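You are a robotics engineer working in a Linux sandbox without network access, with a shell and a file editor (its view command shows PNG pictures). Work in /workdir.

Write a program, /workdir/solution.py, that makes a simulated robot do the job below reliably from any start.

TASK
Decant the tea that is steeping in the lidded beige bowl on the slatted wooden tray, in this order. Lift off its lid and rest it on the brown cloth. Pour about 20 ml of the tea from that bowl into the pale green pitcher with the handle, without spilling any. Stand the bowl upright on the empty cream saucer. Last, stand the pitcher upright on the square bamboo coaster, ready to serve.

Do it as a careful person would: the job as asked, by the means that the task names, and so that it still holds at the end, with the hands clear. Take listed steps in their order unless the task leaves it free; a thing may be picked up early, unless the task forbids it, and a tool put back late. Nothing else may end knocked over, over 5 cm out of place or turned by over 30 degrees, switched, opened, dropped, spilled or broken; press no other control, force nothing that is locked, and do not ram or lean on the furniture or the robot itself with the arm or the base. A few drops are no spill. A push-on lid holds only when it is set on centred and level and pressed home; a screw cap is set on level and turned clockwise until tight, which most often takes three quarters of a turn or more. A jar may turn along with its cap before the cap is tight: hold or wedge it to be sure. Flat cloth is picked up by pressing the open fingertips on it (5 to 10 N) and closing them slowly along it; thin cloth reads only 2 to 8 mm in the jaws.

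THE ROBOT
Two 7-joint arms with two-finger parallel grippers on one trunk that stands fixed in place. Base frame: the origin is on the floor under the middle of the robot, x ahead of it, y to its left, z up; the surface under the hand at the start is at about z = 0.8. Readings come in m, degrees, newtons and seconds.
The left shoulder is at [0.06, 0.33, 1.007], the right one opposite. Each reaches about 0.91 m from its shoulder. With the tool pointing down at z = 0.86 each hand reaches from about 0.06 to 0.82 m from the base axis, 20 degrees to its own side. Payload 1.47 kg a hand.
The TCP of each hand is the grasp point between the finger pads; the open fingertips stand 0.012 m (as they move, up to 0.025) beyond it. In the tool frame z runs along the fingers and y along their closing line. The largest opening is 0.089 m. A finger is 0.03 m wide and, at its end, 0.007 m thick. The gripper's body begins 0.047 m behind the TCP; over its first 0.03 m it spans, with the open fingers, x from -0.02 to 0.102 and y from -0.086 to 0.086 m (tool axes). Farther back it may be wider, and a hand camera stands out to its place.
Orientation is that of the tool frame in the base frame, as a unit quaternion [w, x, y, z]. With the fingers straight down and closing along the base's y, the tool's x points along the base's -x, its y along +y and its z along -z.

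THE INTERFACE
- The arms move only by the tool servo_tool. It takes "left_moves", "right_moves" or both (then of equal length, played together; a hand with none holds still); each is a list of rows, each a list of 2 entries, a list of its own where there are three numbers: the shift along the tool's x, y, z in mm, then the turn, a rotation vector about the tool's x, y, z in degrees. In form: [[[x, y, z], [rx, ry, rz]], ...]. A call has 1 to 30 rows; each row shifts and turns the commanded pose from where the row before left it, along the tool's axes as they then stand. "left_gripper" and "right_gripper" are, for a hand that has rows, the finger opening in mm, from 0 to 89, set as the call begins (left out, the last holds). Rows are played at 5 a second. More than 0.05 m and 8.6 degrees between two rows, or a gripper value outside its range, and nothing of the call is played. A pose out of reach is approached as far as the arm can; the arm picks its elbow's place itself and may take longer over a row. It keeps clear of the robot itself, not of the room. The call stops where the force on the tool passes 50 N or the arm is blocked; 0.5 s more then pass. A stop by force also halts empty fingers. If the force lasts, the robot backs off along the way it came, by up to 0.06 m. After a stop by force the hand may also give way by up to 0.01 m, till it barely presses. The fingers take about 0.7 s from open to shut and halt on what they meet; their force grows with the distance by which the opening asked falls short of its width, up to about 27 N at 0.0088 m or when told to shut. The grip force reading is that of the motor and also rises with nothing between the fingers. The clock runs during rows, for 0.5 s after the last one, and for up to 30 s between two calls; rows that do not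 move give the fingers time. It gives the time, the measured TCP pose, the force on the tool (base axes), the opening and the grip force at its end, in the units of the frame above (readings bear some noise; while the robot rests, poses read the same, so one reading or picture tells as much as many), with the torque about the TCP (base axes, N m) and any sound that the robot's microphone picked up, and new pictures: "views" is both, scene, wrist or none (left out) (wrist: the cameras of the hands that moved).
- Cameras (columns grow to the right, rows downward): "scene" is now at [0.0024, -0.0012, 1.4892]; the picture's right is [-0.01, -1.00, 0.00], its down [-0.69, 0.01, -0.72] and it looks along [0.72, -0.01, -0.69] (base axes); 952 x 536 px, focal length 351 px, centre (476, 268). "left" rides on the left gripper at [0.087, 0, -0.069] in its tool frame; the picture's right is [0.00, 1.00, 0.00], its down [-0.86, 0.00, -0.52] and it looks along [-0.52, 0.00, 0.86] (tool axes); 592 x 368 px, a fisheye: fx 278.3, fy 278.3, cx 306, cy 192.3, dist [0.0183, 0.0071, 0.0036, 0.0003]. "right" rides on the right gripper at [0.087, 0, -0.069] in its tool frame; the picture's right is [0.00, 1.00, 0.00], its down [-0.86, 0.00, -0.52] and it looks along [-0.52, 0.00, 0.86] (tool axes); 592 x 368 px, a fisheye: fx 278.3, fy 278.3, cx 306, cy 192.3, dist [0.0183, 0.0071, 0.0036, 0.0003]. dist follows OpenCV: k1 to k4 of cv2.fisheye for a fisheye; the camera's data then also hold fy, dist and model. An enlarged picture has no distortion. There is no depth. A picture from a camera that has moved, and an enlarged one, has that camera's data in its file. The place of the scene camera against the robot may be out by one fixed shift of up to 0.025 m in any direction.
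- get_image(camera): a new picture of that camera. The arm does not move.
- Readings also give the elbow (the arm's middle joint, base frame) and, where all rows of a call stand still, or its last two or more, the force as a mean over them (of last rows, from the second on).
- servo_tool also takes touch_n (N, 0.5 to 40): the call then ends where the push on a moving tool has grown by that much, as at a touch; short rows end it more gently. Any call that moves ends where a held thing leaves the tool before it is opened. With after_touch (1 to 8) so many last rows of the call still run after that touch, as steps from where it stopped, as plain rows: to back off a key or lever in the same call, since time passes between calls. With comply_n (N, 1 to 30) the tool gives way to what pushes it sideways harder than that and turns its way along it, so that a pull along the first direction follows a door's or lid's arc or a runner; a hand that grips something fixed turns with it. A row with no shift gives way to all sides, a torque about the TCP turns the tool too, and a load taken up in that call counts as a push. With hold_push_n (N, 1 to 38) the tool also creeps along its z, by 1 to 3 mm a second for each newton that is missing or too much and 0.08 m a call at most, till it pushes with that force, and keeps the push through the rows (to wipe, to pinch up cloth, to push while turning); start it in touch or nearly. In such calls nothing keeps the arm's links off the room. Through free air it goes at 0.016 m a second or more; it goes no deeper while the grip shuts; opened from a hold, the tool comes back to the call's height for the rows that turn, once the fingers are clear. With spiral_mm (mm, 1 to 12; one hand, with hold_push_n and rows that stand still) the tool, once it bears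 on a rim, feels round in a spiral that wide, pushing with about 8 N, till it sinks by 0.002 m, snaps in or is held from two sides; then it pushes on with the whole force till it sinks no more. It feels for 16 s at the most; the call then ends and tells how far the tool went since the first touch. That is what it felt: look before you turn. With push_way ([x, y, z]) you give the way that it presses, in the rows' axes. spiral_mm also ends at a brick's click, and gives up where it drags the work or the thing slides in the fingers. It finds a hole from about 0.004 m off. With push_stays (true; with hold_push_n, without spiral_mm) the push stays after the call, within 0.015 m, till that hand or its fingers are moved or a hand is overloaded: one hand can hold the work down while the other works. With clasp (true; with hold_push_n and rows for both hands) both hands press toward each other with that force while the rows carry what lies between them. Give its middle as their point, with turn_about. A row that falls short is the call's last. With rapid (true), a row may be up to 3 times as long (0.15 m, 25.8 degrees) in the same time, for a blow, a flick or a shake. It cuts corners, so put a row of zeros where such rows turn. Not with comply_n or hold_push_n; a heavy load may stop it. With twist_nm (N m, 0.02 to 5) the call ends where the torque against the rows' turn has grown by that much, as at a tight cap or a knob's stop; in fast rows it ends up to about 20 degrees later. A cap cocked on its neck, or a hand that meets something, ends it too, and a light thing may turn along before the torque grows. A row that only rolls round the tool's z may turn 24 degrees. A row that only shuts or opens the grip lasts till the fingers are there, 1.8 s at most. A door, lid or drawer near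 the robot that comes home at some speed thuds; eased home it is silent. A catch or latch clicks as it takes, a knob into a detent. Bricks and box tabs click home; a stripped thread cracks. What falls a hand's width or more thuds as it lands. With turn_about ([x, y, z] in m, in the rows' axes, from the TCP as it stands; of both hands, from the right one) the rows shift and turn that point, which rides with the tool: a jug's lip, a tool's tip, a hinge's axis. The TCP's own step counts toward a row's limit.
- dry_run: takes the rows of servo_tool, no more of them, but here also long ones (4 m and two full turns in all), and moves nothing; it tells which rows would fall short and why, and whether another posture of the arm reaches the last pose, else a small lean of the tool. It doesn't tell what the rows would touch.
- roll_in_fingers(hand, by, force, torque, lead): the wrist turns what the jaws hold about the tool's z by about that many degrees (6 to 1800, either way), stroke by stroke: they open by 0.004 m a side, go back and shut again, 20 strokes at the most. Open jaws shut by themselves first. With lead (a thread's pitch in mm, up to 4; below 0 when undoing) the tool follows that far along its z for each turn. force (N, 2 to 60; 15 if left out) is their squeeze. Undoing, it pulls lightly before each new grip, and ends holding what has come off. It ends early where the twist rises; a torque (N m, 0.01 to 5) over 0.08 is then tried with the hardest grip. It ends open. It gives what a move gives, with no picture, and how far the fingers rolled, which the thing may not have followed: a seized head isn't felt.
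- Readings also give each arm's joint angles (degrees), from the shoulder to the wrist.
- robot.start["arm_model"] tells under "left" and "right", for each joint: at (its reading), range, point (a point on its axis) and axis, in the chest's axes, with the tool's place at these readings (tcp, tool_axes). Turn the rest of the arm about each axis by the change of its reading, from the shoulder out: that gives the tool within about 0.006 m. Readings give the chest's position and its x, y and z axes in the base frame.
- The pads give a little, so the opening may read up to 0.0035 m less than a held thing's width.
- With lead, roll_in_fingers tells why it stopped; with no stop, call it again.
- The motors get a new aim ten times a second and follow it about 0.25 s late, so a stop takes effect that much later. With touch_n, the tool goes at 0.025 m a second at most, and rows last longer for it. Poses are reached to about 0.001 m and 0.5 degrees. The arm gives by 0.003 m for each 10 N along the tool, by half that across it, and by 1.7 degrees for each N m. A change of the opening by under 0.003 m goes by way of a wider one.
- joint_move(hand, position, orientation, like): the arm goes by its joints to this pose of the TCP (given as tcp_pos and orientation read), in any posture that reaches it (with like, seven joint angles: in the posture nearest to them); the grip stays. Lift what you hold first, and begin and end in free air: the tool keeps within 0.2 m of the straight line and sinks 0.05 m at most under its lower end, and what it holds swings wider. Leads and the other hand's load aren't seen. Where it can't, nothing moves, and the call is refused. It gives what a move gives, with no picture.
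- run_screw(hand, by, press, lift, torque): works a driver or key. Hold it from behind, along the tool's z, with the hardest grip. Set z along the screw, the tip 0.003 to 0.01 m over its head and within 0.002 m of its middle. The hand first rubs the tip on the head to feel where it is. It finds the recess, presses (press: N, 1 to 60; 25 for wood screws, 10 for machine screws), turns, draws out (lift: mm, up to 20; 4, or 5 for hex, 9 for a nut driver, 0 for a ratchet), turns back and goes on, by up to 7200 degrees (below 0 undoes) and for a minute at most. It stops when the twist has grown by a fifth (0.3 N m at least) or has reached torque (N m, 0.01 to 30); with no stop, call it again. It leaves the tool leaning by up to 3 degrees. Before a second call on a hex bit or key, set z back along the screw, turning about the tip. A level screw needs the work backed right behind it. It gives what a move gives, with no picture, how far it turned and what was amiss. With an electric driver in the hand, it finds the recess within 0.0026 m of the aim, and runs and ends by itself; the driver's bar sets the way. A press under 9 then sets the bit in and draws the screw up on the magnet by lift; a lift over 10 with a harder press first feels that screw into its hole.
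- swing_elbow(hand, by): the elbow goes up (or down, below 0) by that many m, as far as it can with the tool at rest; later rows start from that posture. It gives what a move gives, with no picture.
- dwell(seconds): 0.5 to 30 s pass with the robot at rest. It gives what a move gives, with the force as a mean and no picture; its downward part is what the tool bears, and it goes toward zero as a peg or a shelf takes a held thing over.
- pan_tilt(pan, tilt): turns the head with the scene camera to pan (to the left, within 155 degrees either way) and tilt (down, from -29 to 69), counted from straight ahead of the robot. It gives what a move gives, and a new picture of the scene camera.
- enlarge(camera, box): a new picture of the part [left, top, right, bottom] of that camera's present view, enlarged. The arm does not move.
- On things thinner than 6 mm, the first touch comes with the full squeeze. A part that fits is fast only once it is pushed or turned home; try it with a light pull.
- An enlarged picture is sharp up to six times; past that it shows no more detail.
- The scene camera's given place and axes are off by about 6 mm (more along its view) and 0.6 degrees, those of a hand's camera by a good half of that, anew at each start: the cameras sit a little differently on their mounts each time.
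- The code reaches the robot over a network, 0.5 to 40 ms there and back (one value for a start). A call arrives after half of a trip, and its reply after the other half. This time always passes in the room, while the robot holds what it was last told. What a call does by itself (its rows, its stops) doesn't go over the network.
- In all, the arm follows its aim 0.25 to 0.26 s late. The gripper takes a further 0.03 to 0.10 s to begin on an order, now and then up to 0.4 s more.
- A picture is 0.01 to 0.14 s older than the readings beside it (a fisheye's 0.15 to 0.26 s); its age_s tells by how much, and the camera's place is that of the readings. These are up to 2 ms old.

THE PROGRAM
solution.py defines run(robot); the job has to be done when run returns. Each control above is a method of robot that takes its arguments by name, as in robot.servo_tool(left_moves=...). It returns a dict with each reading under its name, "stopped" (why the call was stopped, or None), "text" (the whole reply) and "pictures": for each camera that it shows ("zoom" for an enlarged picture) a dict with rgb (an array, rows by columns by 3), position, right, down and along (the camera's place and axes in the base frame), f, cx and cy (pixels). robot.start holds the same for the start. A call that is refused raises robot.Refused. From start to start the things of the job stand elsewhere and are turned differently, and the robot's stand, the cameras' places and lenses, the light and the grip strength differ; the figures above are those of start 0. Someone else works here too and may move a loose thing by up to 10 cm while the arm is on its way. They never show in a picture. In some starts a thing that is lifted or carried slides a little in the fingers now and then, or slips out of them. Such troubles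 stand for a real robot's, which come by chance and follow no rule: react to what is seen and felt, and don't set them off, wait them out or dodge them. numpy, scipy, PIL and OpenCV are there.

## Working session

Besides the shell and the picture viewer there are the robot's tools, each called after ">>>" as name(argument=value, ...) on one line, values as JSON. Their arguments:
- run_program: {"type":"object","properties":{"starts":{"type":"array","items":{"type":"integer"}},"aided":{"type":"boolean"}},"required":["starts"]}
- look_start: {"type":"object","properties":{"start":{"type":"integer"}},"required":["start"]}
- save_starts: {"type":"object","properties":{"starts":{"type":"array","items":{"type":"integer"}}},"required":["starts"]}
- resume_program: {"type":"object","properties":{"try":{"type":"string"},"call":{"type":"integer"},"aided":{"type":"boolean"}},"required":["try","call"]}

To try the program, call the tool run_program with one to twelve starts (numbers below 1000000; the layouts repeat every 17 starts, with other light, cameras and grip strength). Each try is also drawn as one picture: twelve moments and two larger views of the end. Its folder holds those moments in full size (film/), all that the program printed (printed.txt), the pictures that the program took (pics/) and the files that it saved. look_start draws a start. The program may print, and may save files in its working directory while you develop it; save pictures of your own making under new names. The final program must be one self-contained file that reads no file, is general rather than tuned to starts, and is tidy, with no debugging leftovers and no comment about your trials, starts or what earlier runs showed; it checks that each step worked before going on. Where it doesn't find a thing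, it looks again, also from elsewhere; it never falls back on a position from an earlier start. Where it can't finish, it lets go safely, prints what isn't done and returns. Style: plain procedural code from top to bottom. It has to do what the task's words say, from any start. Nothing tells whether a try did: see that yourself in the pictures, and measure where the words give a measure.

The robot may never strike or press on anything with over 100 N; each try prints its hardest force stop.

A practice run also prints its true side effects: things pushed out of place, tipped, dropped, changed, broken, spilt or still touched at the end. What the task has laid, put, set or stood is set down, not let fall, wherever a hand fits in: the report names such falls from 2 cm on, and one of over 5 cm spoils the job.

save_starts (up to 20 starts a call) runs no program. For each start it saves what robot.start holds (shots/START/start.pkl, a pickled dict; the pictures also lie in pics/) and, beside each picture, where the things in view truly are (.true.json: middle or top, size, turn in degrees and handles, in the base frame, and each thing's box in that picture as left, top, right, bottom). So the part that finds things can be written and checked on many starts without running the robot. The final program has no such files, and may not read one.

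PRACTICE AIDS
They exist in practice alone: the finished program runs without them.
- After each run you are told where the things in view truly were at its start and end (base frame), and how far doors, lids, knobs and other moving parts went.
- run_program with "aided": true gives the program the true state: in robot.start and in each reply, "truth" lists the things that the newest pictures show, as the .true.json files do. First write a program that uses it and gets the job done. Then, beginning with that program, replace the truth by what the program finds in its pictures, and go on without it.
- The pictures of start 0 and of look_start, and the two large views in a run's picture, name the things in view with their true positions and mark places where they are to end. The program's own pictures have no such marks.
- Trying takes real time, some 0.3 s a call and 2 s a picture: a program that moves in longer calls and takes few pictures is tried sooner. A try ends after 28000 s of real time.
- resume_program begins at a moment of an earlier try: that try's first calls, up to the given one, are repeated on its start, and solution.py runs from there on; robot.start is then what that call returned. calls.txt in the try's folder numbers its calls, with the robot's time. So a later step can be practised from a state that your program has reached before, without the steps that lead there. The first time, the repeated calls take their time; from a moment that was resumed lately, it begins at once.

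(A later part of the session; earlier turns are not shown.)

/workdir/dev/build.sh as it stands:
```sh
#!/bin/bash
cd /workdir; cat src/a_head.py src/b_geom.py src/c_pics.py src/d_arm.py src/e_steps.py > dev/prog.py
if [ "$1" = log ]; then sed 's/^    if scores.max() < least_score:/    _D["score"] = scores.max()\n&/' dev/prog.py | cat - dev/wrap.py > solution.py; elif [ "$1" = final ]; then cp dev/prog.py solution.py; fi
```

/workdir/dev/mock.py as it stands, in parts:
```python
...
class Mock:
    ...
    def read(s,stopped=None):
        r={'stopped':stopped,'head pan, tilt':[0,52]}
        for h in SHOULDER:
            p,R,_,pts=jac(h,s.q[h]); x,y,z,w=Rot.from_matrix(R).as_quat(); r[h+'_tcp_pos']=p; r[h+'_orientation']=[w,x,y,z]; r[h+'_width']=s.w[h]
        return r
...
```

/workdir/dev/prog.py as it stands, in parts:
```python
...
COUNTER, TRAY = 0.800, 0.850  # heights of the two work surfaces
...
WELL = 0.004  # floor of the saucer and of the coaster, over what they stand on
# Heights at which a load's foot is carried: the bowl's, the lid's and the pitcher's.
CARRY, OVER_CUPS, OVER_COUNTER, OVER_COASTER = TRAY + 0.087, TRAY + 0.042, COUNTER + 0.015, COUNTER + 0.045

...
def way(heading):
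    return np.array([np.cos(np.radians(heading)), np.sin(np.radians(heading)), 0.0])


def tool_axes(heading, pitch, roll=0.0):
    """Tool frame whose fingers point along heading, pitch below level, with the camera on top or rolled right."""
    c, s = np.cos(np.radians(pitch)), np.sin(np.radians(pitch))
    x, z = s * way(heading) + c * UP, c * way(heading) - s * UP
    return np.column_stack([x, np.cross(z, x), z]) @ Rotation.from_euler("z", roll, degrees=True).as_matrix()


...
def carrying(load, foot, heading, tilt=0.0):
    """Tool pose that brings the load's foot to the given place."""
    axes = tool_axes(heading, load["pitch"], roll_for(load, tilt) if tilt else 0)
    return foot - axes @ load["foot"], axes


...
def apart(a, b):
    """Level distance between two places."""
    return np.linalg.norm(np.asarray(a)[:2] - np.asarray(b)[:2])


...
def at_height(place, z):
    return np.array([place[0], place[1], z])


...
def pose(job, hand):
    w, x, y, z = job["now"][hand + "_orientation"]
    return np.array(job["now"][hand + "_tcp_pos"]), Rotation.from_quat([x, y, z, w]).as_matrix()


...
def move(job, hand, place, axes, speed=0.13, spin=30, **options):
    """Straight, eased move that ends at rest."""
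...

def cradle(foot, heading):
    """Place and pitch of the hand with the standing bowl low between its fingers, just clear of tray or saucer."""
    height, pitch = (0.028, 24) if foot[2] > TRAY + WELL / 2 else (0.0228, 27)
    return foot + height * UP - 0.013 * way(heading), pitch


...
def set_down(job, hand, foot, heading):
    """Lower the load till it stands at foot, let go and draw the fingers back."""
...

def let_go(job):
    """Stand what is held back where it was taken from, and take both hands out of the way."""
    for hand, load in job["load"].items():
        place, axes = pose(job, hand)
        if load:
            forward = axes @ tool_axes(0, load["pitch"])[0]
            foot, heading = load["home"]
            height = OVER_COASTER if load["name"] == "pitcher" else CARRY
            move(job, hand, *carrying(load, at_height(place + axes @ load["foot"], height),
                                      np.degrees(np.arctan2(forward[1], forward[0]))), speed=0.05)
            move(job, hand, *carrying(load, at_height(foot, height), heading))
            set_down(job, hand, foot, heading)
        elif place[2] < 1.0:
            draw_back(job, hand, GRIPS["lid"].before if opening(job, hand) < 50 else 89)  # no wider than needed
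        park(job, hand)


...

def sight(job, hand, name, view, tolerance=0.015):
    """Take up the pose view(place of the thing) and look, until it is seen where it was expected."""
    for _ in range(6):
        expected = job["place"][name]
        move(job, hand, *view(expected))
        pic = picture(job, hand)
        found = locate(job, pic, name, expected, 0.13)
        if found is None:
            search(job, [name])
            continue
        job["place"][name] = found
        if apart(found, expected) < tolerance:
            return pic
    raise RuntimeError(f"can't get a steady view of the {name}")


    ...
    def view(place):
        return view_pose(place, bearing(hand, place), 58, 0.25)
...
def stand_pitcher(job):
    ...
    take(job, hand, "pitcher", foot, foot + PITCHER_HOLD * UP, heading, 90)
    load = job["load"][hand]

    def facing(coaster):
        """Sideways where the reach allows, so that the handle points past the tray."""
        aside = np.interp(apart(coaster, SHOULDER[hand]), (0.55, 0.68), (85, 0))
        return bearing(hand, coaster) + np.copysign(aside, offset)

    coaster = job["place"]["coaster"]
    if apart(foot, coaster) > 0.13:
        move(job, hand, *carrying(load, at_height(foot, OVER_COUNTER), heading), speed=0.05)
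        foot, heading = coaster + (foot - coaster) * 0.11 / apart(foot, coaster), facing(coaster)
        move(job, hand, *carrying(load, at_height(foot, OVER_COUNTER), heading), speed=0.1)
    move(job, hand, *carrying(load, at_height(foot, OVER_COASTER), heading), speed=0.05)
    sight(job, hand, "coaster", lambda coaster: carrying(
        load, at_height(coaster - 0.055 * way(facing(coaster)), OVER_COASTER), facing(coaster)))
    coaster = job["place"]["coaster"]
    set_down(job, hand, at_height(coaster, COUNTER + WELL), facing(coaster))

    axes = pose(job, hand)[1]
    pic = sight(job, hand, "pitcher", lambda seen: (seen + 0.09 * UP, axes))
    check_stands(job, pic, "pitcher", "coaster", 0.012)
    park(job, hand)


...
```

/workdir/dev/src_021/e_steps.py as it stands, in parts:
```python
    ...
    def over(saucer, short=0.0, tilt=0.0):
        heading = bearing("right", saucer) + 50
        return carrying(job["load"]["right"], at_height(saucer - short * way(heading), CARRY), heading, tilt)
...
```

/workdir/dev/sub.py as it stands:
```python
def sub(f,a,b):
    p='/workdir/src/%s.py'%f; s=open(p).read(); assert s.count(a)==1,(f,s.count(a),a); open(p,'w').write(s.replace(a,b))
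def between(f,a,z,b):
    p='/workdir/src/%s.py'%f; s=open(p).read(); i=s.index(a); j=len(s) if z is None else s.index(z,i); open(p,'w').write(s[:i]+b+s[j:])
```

```bash
cd /workdir; python - <<'E'
exec(open('/workdir/dev/sub.py').read())
sub('a_head','COUNTER + 0.015, COUNTER + 0.045','COUNTER + 0.012, COUNTER + 0.026')
sub('d_arm','''def cradle(foot, heading):''','''def glide(job, hand, place, axes):
    """Carry the pitcher slowly along, and halt as soon as it bears on anything."""
    if move(job, hand, place, axes, speed=0.025, touch_n=1):
        raise RuntimeError("the pitcher has slid down or met something")


def cradle(foot, heading):''')
between('d_arm','def let_go(job):','        elif place[2] < 1.0:','''def let_go(job):
    """Put a held lid or bowl back, stand a held pitcher where it is, and take both hands out of the way."""
    for hand, load in job["load"].items():
        place, axes = pose(job, hand)
        if load:
            forward = axes @ tool_axes(0, load["pitch"])[0]
            heading = np.degrees(np.arctan2(forward[1], forward[0]))
            foot = at_height(place + axes @ load["foot"], COUNTER)
            if load["name"] != "pitcher":
                move(job, hand, *carrying(load, at_height(foot, CARRY), heading), speed=0.05)
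                foot, heading = load["home"]
                move(job, hand, *carrying(load, at_height(foot, CARRY), heading))
            set_down(job, hand, foot, heading)
''')
sub('d_arm','def sight(job, hand, name, view, tolerance=0.015):','def sight(job, hand, name, view, tolerance=0.015, go=move):')
sub('d_arm','        move(job, hand, *view(expected))','        go(job, hand, *view(expected))')
between('e_steps','''    coaster = job["place"]["coaster"]
    if apart(foot, coaster) > 0.13:''','''    set_down(job, hand, at_height(coaster, COUNTER + WELL)''','''    def over(coaster, back=0.055):
        return carrying(load, at_height(coaster - back * way(facing(coaster)), OVER_COASTER), facing(coaster))

    coaster = job["place"]["coaster"]
    if apart(foot, coaster) > 0.13:
        move(job, hand, *carrying(load, at_height(foot, OVER_COUNTER), heading), speed=0.05)
        foot, heading = coaster + (foot - coaster) * 0.11 / apart(foot, coaster), facing(coaster)
        glide(job, hand, *carrying(load, at_height(foot, OVER_COUNTER), heading))
    move(job, hand, *carrying(load, at_height(foot, OVER_COASTER), heading), speed=0.05)
    sight(job, hand, "coaster", over, go=glide)
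    coaster = job["place"]["coaster"]
    glide(job, hand, *over(coaster, 0))
''')
E
grep -h "stand_pitcher/take/set_fingers" runs/02[0-6]*/log.txt | awk '{print $(NF-1)}' | sort | uniq -c | tr '\n' ' '
dev/build.sh log
```

```text
      1 0.0742       1 0.0744       1 0.0745       1 0.075       2 0.0752       2 0.0753       1 0.0754       7 0.0755       4 0.0756       2 0.0757       2 0.0758       2 0.0759       3 0.076       2 0.0761       2 0.0762 
```

>>> run_program(starts=[306,56,67,215,61,43], aided=true)

```text
start 306: the program ran to its end; ended at 201 s after 108 calls; force stops 0; side effects: none; picture: runs/072_start306/film.png
truly, at the start (base frame, m): gaiwan lid middle [0.674, -0.177, 0.909], turned -90.0 degrees; tea cloth middle [0.563, 0.282, 0.803]; gaiwan bowl middle [0.674, -0.177, 0.878], turned -90.0 degrees; tea pitcher middle [0.37, -0.004, 0.837], turned 112.0 degrees; gaiwan saucer middle [0.756, -0.153, 0.857], turned -90.0 degrees; bamboo coaster middle [0.407, -0.232, 0.804], turned 33.0 degrees; third tassel lock tip middle [0.536, -0.176, 0.842], turned to 0.1 degrees (shut -80.0, open 80.0); second tassel lock tip middle [0.537, -0.169, 0.843], turned to 0.1 degrees (shut -80.0, open 80.0); fourth tassel lock tip middle [0.538, -0.184, 0.842], turned to 0.0 degrees (shut -80.0, open 80.0); fifth tassel lock tip middle [0.538, -0.191, 0.84], turned to 0.0 degrees (shut -80.0, open 80.0); first tassel lock tip middle [0.535, -0.161, 0.841], turned to 1.1 degrees (shut -80.0, open 80.0); fourth tassel lock middle [0.568, -0.187, 0.858], turned to -0.1 degrees (shut -80.0, open 80.0); third tassel lock middle [0.568, -0.182, 0.858], turned to -0.1 degrees (shut -80.0, open 80.0); fifth tassel lock middle [0.568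, -0.191, 0.857], turned to -0.1 degrees (shut -80.0, open 80.0); second tassel lock middle [0.569, -0.178, 0.858], turned to -0.1 degrees (shut -80.0, open 80.0); first tassel lock middle [0.569, -0.173, 0.857], turned to -0.1 degrees (shut -80.0, open 80.0)
truly, at the end (base frame, m): gaiwan lid middle [0.561, 0.283, 0.816], turned -53.0 degrees; tea cloth middle [0.563, 0.282, 0.803]; gaiwan bowl middle [0.756, -0.153, 0.882], turned -96.0 degrees; tea pitcher middle [0.403, -0.217, 0.841], turned 103.0 degrees; gaiwan saucer middle [0.755, -0.153, 0.857], turned -89.0 degrees; bamboo coaster middle [0.407, -0.232, 0.804], turned 33.0 degrees; fifth tassel lock middle [0.568, -0.191, 0.857], turned to -0.4 degrees (shut -80.0, open 80.0); fourth tassel lock middle [0.568, -0.187, 0.858], turned to -0.5 degrees (shut -80.0, open 80.0); third tassel lock middle [0.568, -0.182, 0.858], turned to -0.4 degrees (shut -80.0, open 80.0); tea scale tare button middle [0.502, 0.515, 0.819], slid to -0.0 (shut 0.0, open 0.002); second tassel lock middle [0.569, -0.178, 0.858], turned to -0.4 degrees (shut -80.0, open 80.0); tassel middle [0.595, -0.189, 0.858], turned to 0.2 degrees (shut -70.0, open 70.0); first tassel lock middle [0.569, -0.173, 0.857], turned to -0.4 degrees (shut -80.0, open 80.0); fifth tassel lock tip middle [0.538, -0.191, 0.841], turned to -0.0 degrees (shut -80.0, open 80.0); fourth tassel lock tip middle [0.538, -0.184, 0.842], turned to -0.0 degrees (shut -80.0, open 80.0); tea spoon middle [0.56, 0.43, 0.807], turned -4.0 degrees
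truly, parts that move: third tassel lock tip turns from -80 (shut) to 80 (open) degrees: 0.1 at the start, 0.1 to 0.3 on the way, 0.3 at the end; second tassel lock tip turns from -80 (shut) to 80 (open) degrees: 0.1 at the start, 0.1 to 0.2 on the way, 0.2 at the end; fourth tassel lock tip turns from -80 (shut) to 80 (open) degrees: 0 at the start, 0 to 0 on the way, -0 at the end; fifth tassel lock tip turns from -80 (shut) to 80 (open) degrees: 0 at the start, 0 to 0 on the way, -0 at the end; first tassel lock tip turns from -80 (shut) to 80 (open) degrees: 1.1 at the start, 1.1 to 1.4 on the way, 1.4 at the end; fourth tassel lock turns from -80 (shut) to 80 (open) degrees: -0.1 at the start, -0.5 to -0.1 on the way, -0.5 at the end; third tassel lock turns from -80 (shut) to 80 (open) degrees: -0.1 at the start, -0.4 to -0.1 on the way, -0.4 at the end; fifth tassel lock turns from -80 (shut) to 80 (open) degrees: -0.1 at the start, -0.4 to -0.1 on the way, -0.4 at the end
118 Poured 20 ml.
201 The tea is decanted and ready to serve.

start 56: the program ran to its end; ended at 192 s after 105 calls; force stops 0; side effects: none; picture: runs/072_start56/film.png
truly, at the start (base frame, m): gaiwan lid middle [0.674, -0.176, 0.909], turned -90.0 degrees; tea cloth middle [0.563, 0.282, 0.803]; gaiwan bowl middle [0.674, -0.176, 0.878], turned -90.0 degrees; tea pitcher middle [0.458, -0.267, 0.837], turned 177.0 degrees; gaiwan saucer middle [0.756, -0.152, 0.857], turned -90.0 degrees; bamboo coaster middle [0.273, -0.329, 0.804], turned -156.0 degrees; tea cup middle [0.61, -0.005, 0.866], turned -90.0 degrees; first tassel lock tip middle [0.535, -0.161, 0.841], turned to 1.1 degrees (shut -80.0, open 80.0); second tassel lock tip middle [0.537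, -0.169, 0.843], turned to 0.1 degrees (shut -80.0, open 80.0); third tassel lock tip middle [0.536, -0.176, 0.842], turned to 0.1 degrees (shut -80.0, open 80.0); tea cup middle [0.635, -0.111, 0.866], turned -90.0 degrees; first tassel lock middle [0.569, -0.173, 0.857], turned to -0.1 degrees (shut -80.0, open 80.0); second tassel lock middle [0.569, -0.177, 0.858], turned to -0.1 degrees (shut -80.0, open 80.0); green leaf middle [0.681, 0.027, 0.851], turned -90.0 degrees; third tassel lock middle [0.568, -0.182, 0.858], turned to -0.1 degrees (shut -80.0, open 80.0); fourth tassel lock tip middle [0.539, -0.183, 0.842], turned to 0.0 degrees (shut -80.0, open 80.0)
truly, at the end (base frame, m): gaiwan lid middle [0.562, 0.285, 0.816], turned -53.0 degrees; tea cloth middle [0.563, 0.282, 0.803]; gaiwan bowl middle [0.755, -0.154, 0.882], turned -96.0 degrees; tea pitcher middle [0.274, -0.315, 0.841], turned 96.0 degrees; gaiwan saucer middle [0.756, -0.153, 0.857], turned -90.0 degrees; bamboo coaster middle [0.273, -0.329, 0.804], turned -156.0 degrees; fifth tassel lock middle [0.568, -0.191, 0.857], turned to -0.4 degrees (shut -80.0, open 80.0); fourth tassel lock middle [0.568, -0.187, 0.858], turned to -0.4 degrees (shut -80.0, open 80.0); third tassel lock middle [0.568, -0.182, 0.858], turned to -0.4 degrees (shut -80.0, open 80.0); tea scale tare button middle [0.502, 0.515, 0.819], slid to -0.0 (shut 0.0, open 0.002); second tassel lock middle [0.569, -0.177, 0.858], turned to -0.4 degrees (shut -80.0, open 80.0); tassel middle [0.595, -0.189, 0.858], turned to 0.2 degrees (shut -70.0, open 70.0); first tassel lock middle [0.569, -0.173, 0.857], turned to -0.3 degrees (shut -80.0, open 80.0); fifth tassel lock tip middle [0.538, -0.191, 0.841], turned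 to -0.0 degrees (shut -80.0, open 80.0); fourth tassel lock tip middle [0.538, -0.183, 0.842], turned to -0.0 degrees (shut -80.0, open 80.0); tea spoon middle [0.56, 0.43, 0.807], turned -4.0 degrees
truly, parts that move: first tassel lock tip turns from -80 (shut) to 80 (open) degrees: 1.1 at the start, 1.1 to 1.4 on the way, 1.4 at the end; second tassel lock tip turns from -80 (shut) to 80 (open) degrees: 0.1 at the start, 0.1 to 0.2 on the way, 0.2 at the end; third tassel lock tip turns from -80 (shut) to 80 (open) degrees: 0.1 at the start, 0.1 to 0.3 on the way, 0.3 at the end; first tassel lock turns from -80 (shut) to 80 (open) degrees: -0.1 at the start, -0.3 to -0.1 on the way, -0.3 at the end; second tassel lock turns from -80 (shut) to 80 (open) degrees: -0.1 at the start, -0.4 to -0.1 on the way, -0.4 at the end; third tassel lock turns from -80 (shut) to 80 (open) degrees: -0.1 at the start, -0.4 to -0.1 on the way, -0.4 at the end; fourth tassel lock tip turns from -80 (shut) to 80 (open) degrees: 0 at the start, 0 to 0 on the way, -0 at the end; tea scale tare button slides from 0 (shut) to 2 (open) mm: -0 at the start, -0 to -0 on the way, -0 at the end
114 Poured 20 ml.
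192 The tea is decanted and ready to serve.

start 67: the program ran to its end; ended at 201 s after 107 calls; force stops 0; side effects: none; picture: runs/072_start67/film.png
truly, at the start (base frame, m): gaiwan lid middle [0.674, -0.177, 0.909], turned -90.0 degrees; tea cloth middle [0.563, 0.282, 0.803]; gaiwan bowl middle [0.674, -0.177, 0.878], turned -90.0 degrees; tea pitcher middle [0.356, 0.202, 0.837], turned -109.0 degrees; gaiwan saucer middle [0.756, -0.153, 0.857], turned -90.0 degrees; bamboo coaster middle [0.298, -0.08, 0.804], turned 23.0 degrees; filigree pendant middle [0.542, -0.526, 0.801], turned -52.0 degrees; yellow paper sheet middle [0.585, -0.52, 0.8]; burgundy satin cord middle [0.592, -0.528, 0.802]; tea cup middle [0.61, -0.005, 0.866], turned -90.0 degrees; tea drawer middle [0.418, 0.3, 0.694], slid to 0.0 (shut 0.0, open 0.32); knotting board middle [0.6, -0.795, 0.811], turned -90.0 degrees
truly, at the end (base frame, m): gaiwan lid middle [0.562, 0.283, 0.816], turned -52.0 degrees; tea cloth middle [0.563, 0.282, 0.803]; gaiwan bowl middle [0.758, -0.153, 0.882], turned -97.0 degrees; tea pitcher middle [0.308, -0.089, 0.841], turned -43.0 degrees; gaiwan saucer middle [0.756, -0.153, 0.857], turned -90.0 degrees; bamboo coaster middle [0.298, -0.08, 0.804], turned 23.0 degrees; fifth tassel lock middle [0.568, -0.191, 0.857], turned to -0.5 degrees (shut -80.0, open 80.0); fourth tassel lock middle [0.568, -0.187, 0.858], turned to -0.6 degrees (shut -80.0, open 80.0); third tassel lock middle [0.568, -0.182, 0.858], turned to -0.6 degrees (shut -80.0, open 80.0); tea scale tare button middle [0.502, 0.515, 0.819], slid to -0.0 (shut 0.0, open 0.002); second tassel lock middle [0.569, -0.178, 0.858], turned to -0.5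 degrees (shut -80.0, open 80.0); tassel middle [0.595, -0.189, 0.858], turned to 0.3 degrees (shut -70.0, open 70.0); first tassel lock middle [0.569, -0.173, 0.857], turned to -0.5 degrees (shut -80.0, open 80.0); fifth tassel lock tip middle [0.538, -0.191, 0.841], turned to -0.0 degrees (shut -80.0, open 80.0); fourth tassel lock tip middle [0.538, -0.184, 0.842], turned to -0.0 degrees (shut -80.0, open 80.0); tea spoon middle [0.56, 0.43, 0.807], turned -4.0 degrees
truly, parts that move: tea drawer slides from 0 (shut) to 320 (open) mm: 0 at the start, 0 to 0 on the way, 0 at the end; tea scale tare button slides from 0 (shut) to 2 (open) mm: -0 at the start, -0 to -0 on the way, -0 at the end; fifth tassel lock turns from -80 (shut) to 80 (open) degrees: -0.1 at the start, -0.5 to -0.1 on the way, -0.5 at the end; fourth tassel lock turns from -80 (shut) to 80 (open) degrees: -0.1 at the start, -0.6 to -0.1 on the way, -0.6 at the end; third tassel lock turns from -80 (shut) to 80 (open) degrees: -0.1 at the start, -0.6 to -0.1 on the way, -0.6 at the end; second tassel lock turns from -80 (shut) to 80 (open) degrees: -0.1 at the start, -0.5 to -0.1 on the way, -0.5 at the end; tassel turns from -70 (shut) to 70 (open) degrees: 0 at the start, 0 to 0.3 on the way, 0.3 at the end; first tassel lock turns from -80 (shut) to 80 (open) degrees: -0.1 at the start, -0.5 to -0.1 on the way, -0.5 at the end
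115 Poured 20 ml.
201 The tea is decanted and ready to serve.

start 215: the program ran to its end; ended at 194 s after 107 calls; force stops 0; side effects: none; picture: runs/072_start215/film.png
truly, at the start (base frame, m): gaiwan lid middle [0.674, -0.177, 0.909], turned -90.0 degrees; tea cloth middle [0.563, 0.282, 0.803]; gaiwan bowl middle [0.674, -0.177, 0.878], turned -90.0 degrees; tea pitcher middle [0.444, -0.098, 0.837], turned 175.0 degrees; gaiwan saucer middle [0.756, -0.153, 0.857], turned -90.0 degrees; bamboo coaster middle [0.326, -0.238, 0.804], turned 73.0 degrees; fifth tassel lock tip middle [0.538, -0.191, 0.84], turned to 0.0 degrees (shut -80.0, open 80.0); fourth tassel lock tip middle [0.538, -0.184, 0.842], turned to 0.0 degrees (shut -80.0, open 80.0); third tassel lock tip middle [0.536, -0.176, 0.842], turned to 0.1 degrees (shut -80.0, open 80.0); fifth tassel lock middle [0.568, -0.191, 0.857], turned to -0.1 degrees (shut -80.0, open 80.0); fourth tassel lock middle [0.568, -0.187, 0.858], turned to -0.1 degrees (shut -80.0, open 80.0); second tassel lock tip middle [0.537, -0.169, 0.843], turned to 0.1 degrees (shut -80.0, open 80.0); third tassel lock middle [0.568, -0.182, 0.858], turned to -0.1 degrees (shut -80.0, open 80.0); second tassel lock middle [0.569, -0.178, 0.858], turned to -0.1 degrees (shut -80.0, open 80.0); first tassel lock tip middle [0.535, -0.161, 0.841], turned to 1.1 degrees (shut -80.0, open 80.0); first tassel lock middle [0.569, -0.173, 0.857], turned to -0.1 degrees (shut -80.0, open 80.0)
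truly, at the end (base frame, m): gaiwan lid middle [0.56, 0.284, 0.816], turned -52.0 degrees; tea cloth middle [0.563, 0.282, 0.803]; gaiwan bowl middle [0.767, -0.179, 0.882], turned -99.0 degrees; tea pitcher middle [0.319, -0.228, 0.841], turned 117.0 degrees; gaiwan saucer middle [0.768, -0.18, 0.857], turned -87.0 degrees; bamboo coaster middle [0.326, -0.238, 0.804], turned 73.0 degrees; fifth tassel lock middle [0.568, -0.191, 0.857], turned to -0.5 degrees (shut -80.0, open 80.0); fourth tassel lock middle [0.568, -0.187, 0.858], turned to -0.5 degrees (shut -80.0, open 80.0); third tassel lock middle [0.568, -0.182, 0.858], turned to -0.5 degrees (shut -80.0, open 80.0); tea scale tare button middle [0.502, 0.515, 0.819], slid to -0.0 (shut 0.0, open 0.002); second tassel lock middle [0.569, -0.178, 0.858], turned to -0.5 degrees (shut -80.0, open 80.0); tassel middle [0.595, -0.189, 0.858], turned to 0.3 degrees (shut -70.0, open 70.0); first tassel lock middle [0.569, -0.173, 0.857], turned to -0.5 degrees (shut -80.0, open 80.0); fifth tassel lock tip middle [0.538, -0.191, 0.841], turned to -0.0 degrees (shut -80.0, open 80.0); fourth tassel lock tip middle [0.538, -0.184, 0.842], turned to -0.0 degrees (shut -80.0, open 80.0); tea spoon middle [0.56, 0.43, 0.807], turned -4.0 degrees
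truly, parts that move: fifth tassel lock tip turns from -80 (shut) to 80 (open) degrees: 0 at the start, 0 to 0 on the way, -0 at the end; fourth tassel lock tip turns from -80 (shut) to 80 (open) degrees: 0 at the start, 0 to 0 on the way, -0 at the end; third tassel lock tip turns from -80 (shut) to 80 (open) degrees: 0.1 at the start, 0.1 to 0.3 on the way, 0.3 at the end; fifth tassel lock turns from -80 (shut) to 80 (open) degrees: -0.1 at the start, -0.5 to -0.1 on the way, -0.5 at the end; fourth tassel lock turns from -80 (shut) to 80 (open) degrees: -0.1 at the start, -0.5 to -0.1 on the way, -0.5 at the end; second tassel lock tip turns from -80 (shut) to 80 (open) degrees: 0.1 at the start, 0.1 to 0.2 on the way, 0.2 at the end; third tassel lock turns from -80 (shut) to 80 (open) degrees: -0.1 at the start, -0.5 to -0.1 on the way, -0.5 at the end; second tassel lock turns from -80 (shut) to 80 (open) degrees: -0.1 at the start, -0.5 to -0.1 on the way, -0.5 at the end
40 SLID lid [-15.0, 1.0, 26.0] [-18.0, 1.0, 25.0] 4
73 MOVED saucer [0.756, -0.153, 0.857] [0.768, -0.18, 0.857] 0
116 Poured 22 ml.
166 SLID pitcher [-13.0, 0.0, -2.0] [-14.0, 0.0, 1.0] 5
194 The tea is decanted and ready to serve.

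start 61: the program ran to its end; ended at 202 s after 107 calls; force stops 0; side effects: none; picture: runs/072_start61/film.png
truly, at the start (base frame, m): gaiwan lid middle [0.674, -0.227, 0.909], turned -90.0 degrees; tea cloth middle [0.563, 0.232, 0.803]; gaiwan bowl middle [0.674, -0.227, 0.878], turned -90.0 degrees; tea pitcher middle [0.392, 0.028, 0.837], turned -98.0 degrees; gaiwan saucer middle [0.756, -0.203, 0.857], turned -90.0 degrees; bamboo coaster middle [0.472, -0.278, 0.804], turned 43.0 degrees; third tassel lock tip middle [0.536, -0.226, 0.842], turned to 0.1 degrees (shut -80.0, open 80.0); fourth tassel lock tip middle [0.538, -0.234, 0.842], turned to 0.0 degrees (shut -80.0, open 80.0); fifth tassel lock tip middle [0.538, -0.241, 0.84], turned to 0.0 degrees (shut -80.0, open 80.0); second tassel lock tip middle [0.537, -0.219, 0.843], turned to 0.1 degrees (shut -80.0, open 80.0); fourth tassel lock middle [0.568, -0.237, 0.858], turned to -0.1 degrees (shut -80.0, open 80.0); first tassel lock tip middle [0.535, -0.211, 0.841], turned to 1.1 degrees (shut -80.0, open 80.0); third tassel lock middle [0.568, -0.232, 0.858], turned to -0.1 degrees (shut -80.0, open 80.0); fifth tassel lock middle [0.568, -0.241, 0.857], turned to -0.1 degrees (shut -80.0, open 80.0); second tassel lock middle [0.569, -0.228, 0.858], turned to -0.1 degrees (shut -80.0, open 80.0); first tassel lock middle [0.569, -0.223, 0.857], turned to -0.1 degrees (shut -80.0, open 80.0)
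truly, at the end (base frame, m): gaiwan lid middle [0.563, 0.234, 0.816], turned -52.0 degrees; tea cloth middle [0.563, 0.232, 0.803]; gaiwan bowl middle [0.758, -0.205, 0.882], turned -101.0 degrees; tea pitcher middle [0.476, -0.29, 0.841], turned -79.0 degrees; gaiwan saucer middle [0.757, -0.203, 0.857], turned -90.0 degrees; bamboo coaster middle [0.472, -0.278, 0.804], turned 43.0 degrees; fifth tassel lock middle [0.568, -0.241, 0.857], turned to -0.3 degrees (shut -80.0, open 80.0); fourth tassel lock middle [0.568, -0.237, 0.858], turned to -0.4 degrees (shut -80.0, open 80.0); third tassel lock middle [0.568, -0.232, 0.858], turned to -0.4 degrees (shut -80.0, open 80.0); second tassel lock middle [0.569, -0.228, 0.858], turned to -0.4 degrees (shut -80.0, open 80.0); tassel middle [0.595, -0.239, 0.858], turned to 0.2 degrees (shut -70.0, open 70.0); first tassel lock middle [0.569, -0.223, 0.857], turned to -0.3 degrees (shut -80.0, open 80.0); fifth tassel lock tip middle [0.538, -0.241, 0.841], turned to -0.0 degrees (shut -80.0, open 80.0); fourth tassel lock tip middle [0.538, -0.234, 0.842], turned to -0.0 degrees (shut -80.0, open 80.0); tea scale tare button middle [0.502, 0.465, 0.819], slid to -0.0 (shut 0.0, open 0.002); third tassel lock tip middle [0.536, -0.226, 0.842], turned to 0.2 degrees (shut -80.0, open 80.0)
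truly, parts that move: third tassel lock tip turns from -80 (shut) to 80 (open) degrees: 0.1 at the start, 0.1 to 0.2 on the way, 0.2 at the end; fourth tassel lock tip turns from -80 (shut) to 80 (open) degrees: 0 at the start, 0 to 0 on the way, -0 at the end; fifth tassel lock tip turns from -80 (shut) to 80 (open) degrees: 0 at the start, 0 to 0 on the way, -0 at the end; second tassel lock tip turns from -80 (shut) to 80 (open) degrees: 0.1 at the start, 0.1 to 0.2 on the way, 0.2 at the end; fourth tassel lock turns from -80 (shut) to 80 (open) degrees: -0.1 at the start, -0.4 to -0.1 on the way, -0.4 at the end; first tassel lock tip turns from -80 (shut) to 80 (open) degrees: 1.1 at the start, 1.1 to 1.3 on the way, 1.3 at the end; third tassel lock turns from -80 (shut) to 80 (open) degrees: -0.1 at the start, -0.4 to -0.1 on the way, -0.4 at the end; fifth tassel lock turns from -80 (shut) to 80 (open) degrees: -0.1 at the start, -0.3 to -0.1 on the way, -0.3 at the end
114 Poured 22 ml.
202 The tea is decanted and ready to serve.

start 43: the program ran to its end; ended at 202 s after 107 calls; force stops 0; side effects: none; picture: runs/072_start43/film.png
truly, at the start (base frame, m): gaiwan lid middle [0.724, -0.226, 0.909], turned -90.0 degrees; tea cloth middle [0.613, 0.232, 0.803]; gaiwan bowl middle [0.724, -0.226, 0.878], turned -90.0 degrees; tea pitcher middle [0.424, -0.274, 0.837], turned 88.0 degrees; gaiwan saucer middle [0.806, -0.202, 0.857], turned -90.0 degrees; bamboo coaster middle [0.421, -0.574, 0.804], turned -130.0 degrees; tea cup middle [0.66, -0.055, 0.866], turned -90.0 degrees; first tassel lock tip middle [0.585, -0.211, 0.841], turned to 1.1 degrees (shut -80.0, open 80.0); second tassel lock tip middle [0.587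, -0.219, 0.843], turned to 0.1 degrees (shut -80.0, open 80.0); third tassel lock tip middle [0.586, -0.226, 0.842], turned to 0.1 degrees (shut -80.0, open 80.0); fourth tassel lock tip middle [0.589, -0.233, 0.842], turned to 0.0 degrees (shut -80.0, open 80.0); first tassel lock middle [0.619, -0.223, 0.857], turned to -0.1 degrees (shut -80.0, open 80.0); fifth tassel lock tip middle [0.588, -0.241, 0.84], turned to 0.0 degrees (shut -80.0, open 80.0); second tassel lock middle [0.619, -0.227, 0.858], turned to -0.1 degrees (shut -80.0, open 80.0); third tassel lock middle [0.618, -0.232, 0.858], turned to -0.1 degrees (shut -80.0, open 80.0); tea cup middle [0.685, -0.161, 0.866], turned -90.0 degrees
truly, at the end (base frame, m): gaiwan lid middle [0.614, 0.233, 0.816], turned -54.0 degrees; tea cloth middle [0.613, 0.232, 0.803]; gaiwan bowl middle [0.809, -0.201, 0.882], turned -104.0 degrees; tea pitcher middle [0.427, -0.561, 0.841], turned 67.0 degrees; gaiwan saucer middle [0.807, -0.203, 0.857], turned -91.0 degrees; bamboo coaster middle [0.421, -0.574, 0.804], turned -131.0 degrees; fifth tassel lock middle [0.618, -0.241, 0.857], turned to -0.5 degrees (shut -80.0, open 80.0); fourth tassel lock middle [0.618, -0.237, 0.858], turned to -0.5 degrees (shut -80.0, open 80.0); third tassel lock middle [0.618, -0.232, 0.858], turned to -0.5 degrees (shut -80.0, open 80.0); tea scale tare button middle [0.552, 0.465, 0.819], slid to -0.0 (shut 0.0, open 0.002); second tassel lock middle [0.619, -0.227, 0.858], turned to -0.5 degrees (shut -80.0, open 80.0); fifth tassel lock tip middle [0.588, -0.241, 0.841], turned to -0.0 degrees (shut -80.0, open 80.0); fourth tassel lock tip middle [0.588, -0.233, 0.842], turned to -0.0 degrees (shut -80.0, open 80.0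); first tassel lock middle [0.619, -0.223, 0.857], turned to -0.5 degrees (shut -80.0, open 80.0); third tassel lock tip middle [0.586, -0.226, 0.842], turned to 0.2 degrees (shut -80.0, open 80.0); tassel middle [0.645, -0.239, 0.858], turned to 0.3 degrees (shut -70.0, open 70.0)
truly, parts that move: first tassel lock tip turns from -80 (shut) to 80 (open) degrees: 1.1 at the start, 1.1 to 1.3 on the way, 1.3 at the end; second tassel lock tip turns from -80 (shut) to 80 (open) degrees: 0.1 at the start, 0.1 to 0.2 on the way, 0.2 at the end; third tassel lock tip turns from -80 (shut) to 80 (open) degrees: 0.1 at the start, 0.1 to 0.2 on the way, 0.2 at the end; fourth tassel lock tip turns from -80 (shut) to 80 (open) degrees: 0 at the start, 0 to 0 on the way, -0 at the end; first tassel lock turns from -80 (shut) to 80 (open) degrees: -0.1 at the start, -0.5 to -0.1 on the way, -0.5 at the end; fifth tassel lock tip turns from -80 (shut) to 80 (open) degrees: 0 at the start, 0 to 0 on the way, -0 at the end; second tassel lock turns from -80 (shut) to 80 (open) degrees: -0.1 at the start, -0.5 to -0.1 on the way, -0.5 at the end; third tassel lock turns from -80 (shut) to 80 (open) degrees: -0.1 at the start, -0.5 to -0.1 on the way, -0.5 at the end
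116 Poured 20 ml.
202 The tea is decanted and ready to serve.
```

```bash
cd /workdir; ls; ls runs | tail -12; cat dev/build.sh; wc -l src/*; grep "find coaster" runs/072*/log.txt | cut -c1-250
```

```text
__pycache__
dev
pics
runs
shots
solution.py
src
start0
067_start308
067_start309
068_start306
069_start306
070_start306
071_start306
072_start215
072_start306
072_start43
072_start56
072_start61
072_start67
#!/bin/bash
cd /workdir; cat src/a_head.py src/b_geom.py src/c_pics.py src/d_arm.py src/e_steps.py > dev/prog.py
if [ "$1" = log ]; then sed 's/^    if scores.max() < least_score:/    _D["score"] = scores.max()\n&/' dev/prog.py | cat - dev/wrap.py > solution.py; elif [ "$1" = final ]; then cp dev/prog.py solution.py; fi
   65 src/a_head.py
   62 src/b_geom.py
  276 src/c_pics.py
  368 src/d_arm.py
  293 src/e_steps.py
 1064 total
runs/072_start215/log.txt:7.7    find coaster [344.0, -252.0, 807.0] score 0.83 err [18.0, -14.0]
runs/072_start215/log.txt:173.4    find coaster [325.9, -238.9, 807.0] score 0.85 err [-0.1, -0.9]
runs/072_start215/log.txt:189.7    find coaster None score 0.36 err None
runs/072_start306/log.txt:7.7    find coaster [396.0, -212.0, 807.0] score 0.87 err [-11.0, 20.0]
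runs/072_start306/log.txt:179.6    find coaster [406.3, -232.5, 807.0] score 0.91 err [-0.7, -0.5]
runs/072_start306/log.txt:196.8    find coaster None score 0.34 err None
runs/072_start43/log.txt:8.4    find coaster [416.0, -572.0, 807.0] score 0.87 err [-5.0, 2.0]
runs/072_start43/log.txt:180.6    find coaster [420.7, -575.7, 807.0] score 0.93 err [-0.3, -1.7]
runs/072_start43/log.txt:197.6    find coaster None score 0.31 err None
runs/072_start56/log.txt:7.7    find coaster [256.0, -320.0, 807.0] score 0.90 err [-17.0, 9.0]
runs/072_start56/log.txt:170.0    find coaster [274.2, -328.5, 807.0] score 0.85 err [1.2, 0.5]
runs/072_start56/log.txt:187.3    find coaster None score 0.27 err None
runs/072_start61/log.txt:7.7    find coaster [464.0, -256.0, 807.0] score 0.88 err [-8.0, 22.0]
runs/072_start61/log.txt:180.2    find coaster [472.2, -278.6, 807.0] score 0.94 err [0.2, -0.6]
runs/072_start61/log.txt:197.2    find coaster None score 0.32 err None
runs/072_start67/log.txt:8.1    find coaster [300.0, -96.0, 807.0] score 0.90 err [2.0, -16.0]
runs/072_start67/log.txt:179.9    find coaster [298.1, -80.0, 807.0] score 0.95 err [0.1, 0.0]
runs/072_start67/log.txt:197.1    find coaster None score 0.36 err None
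```

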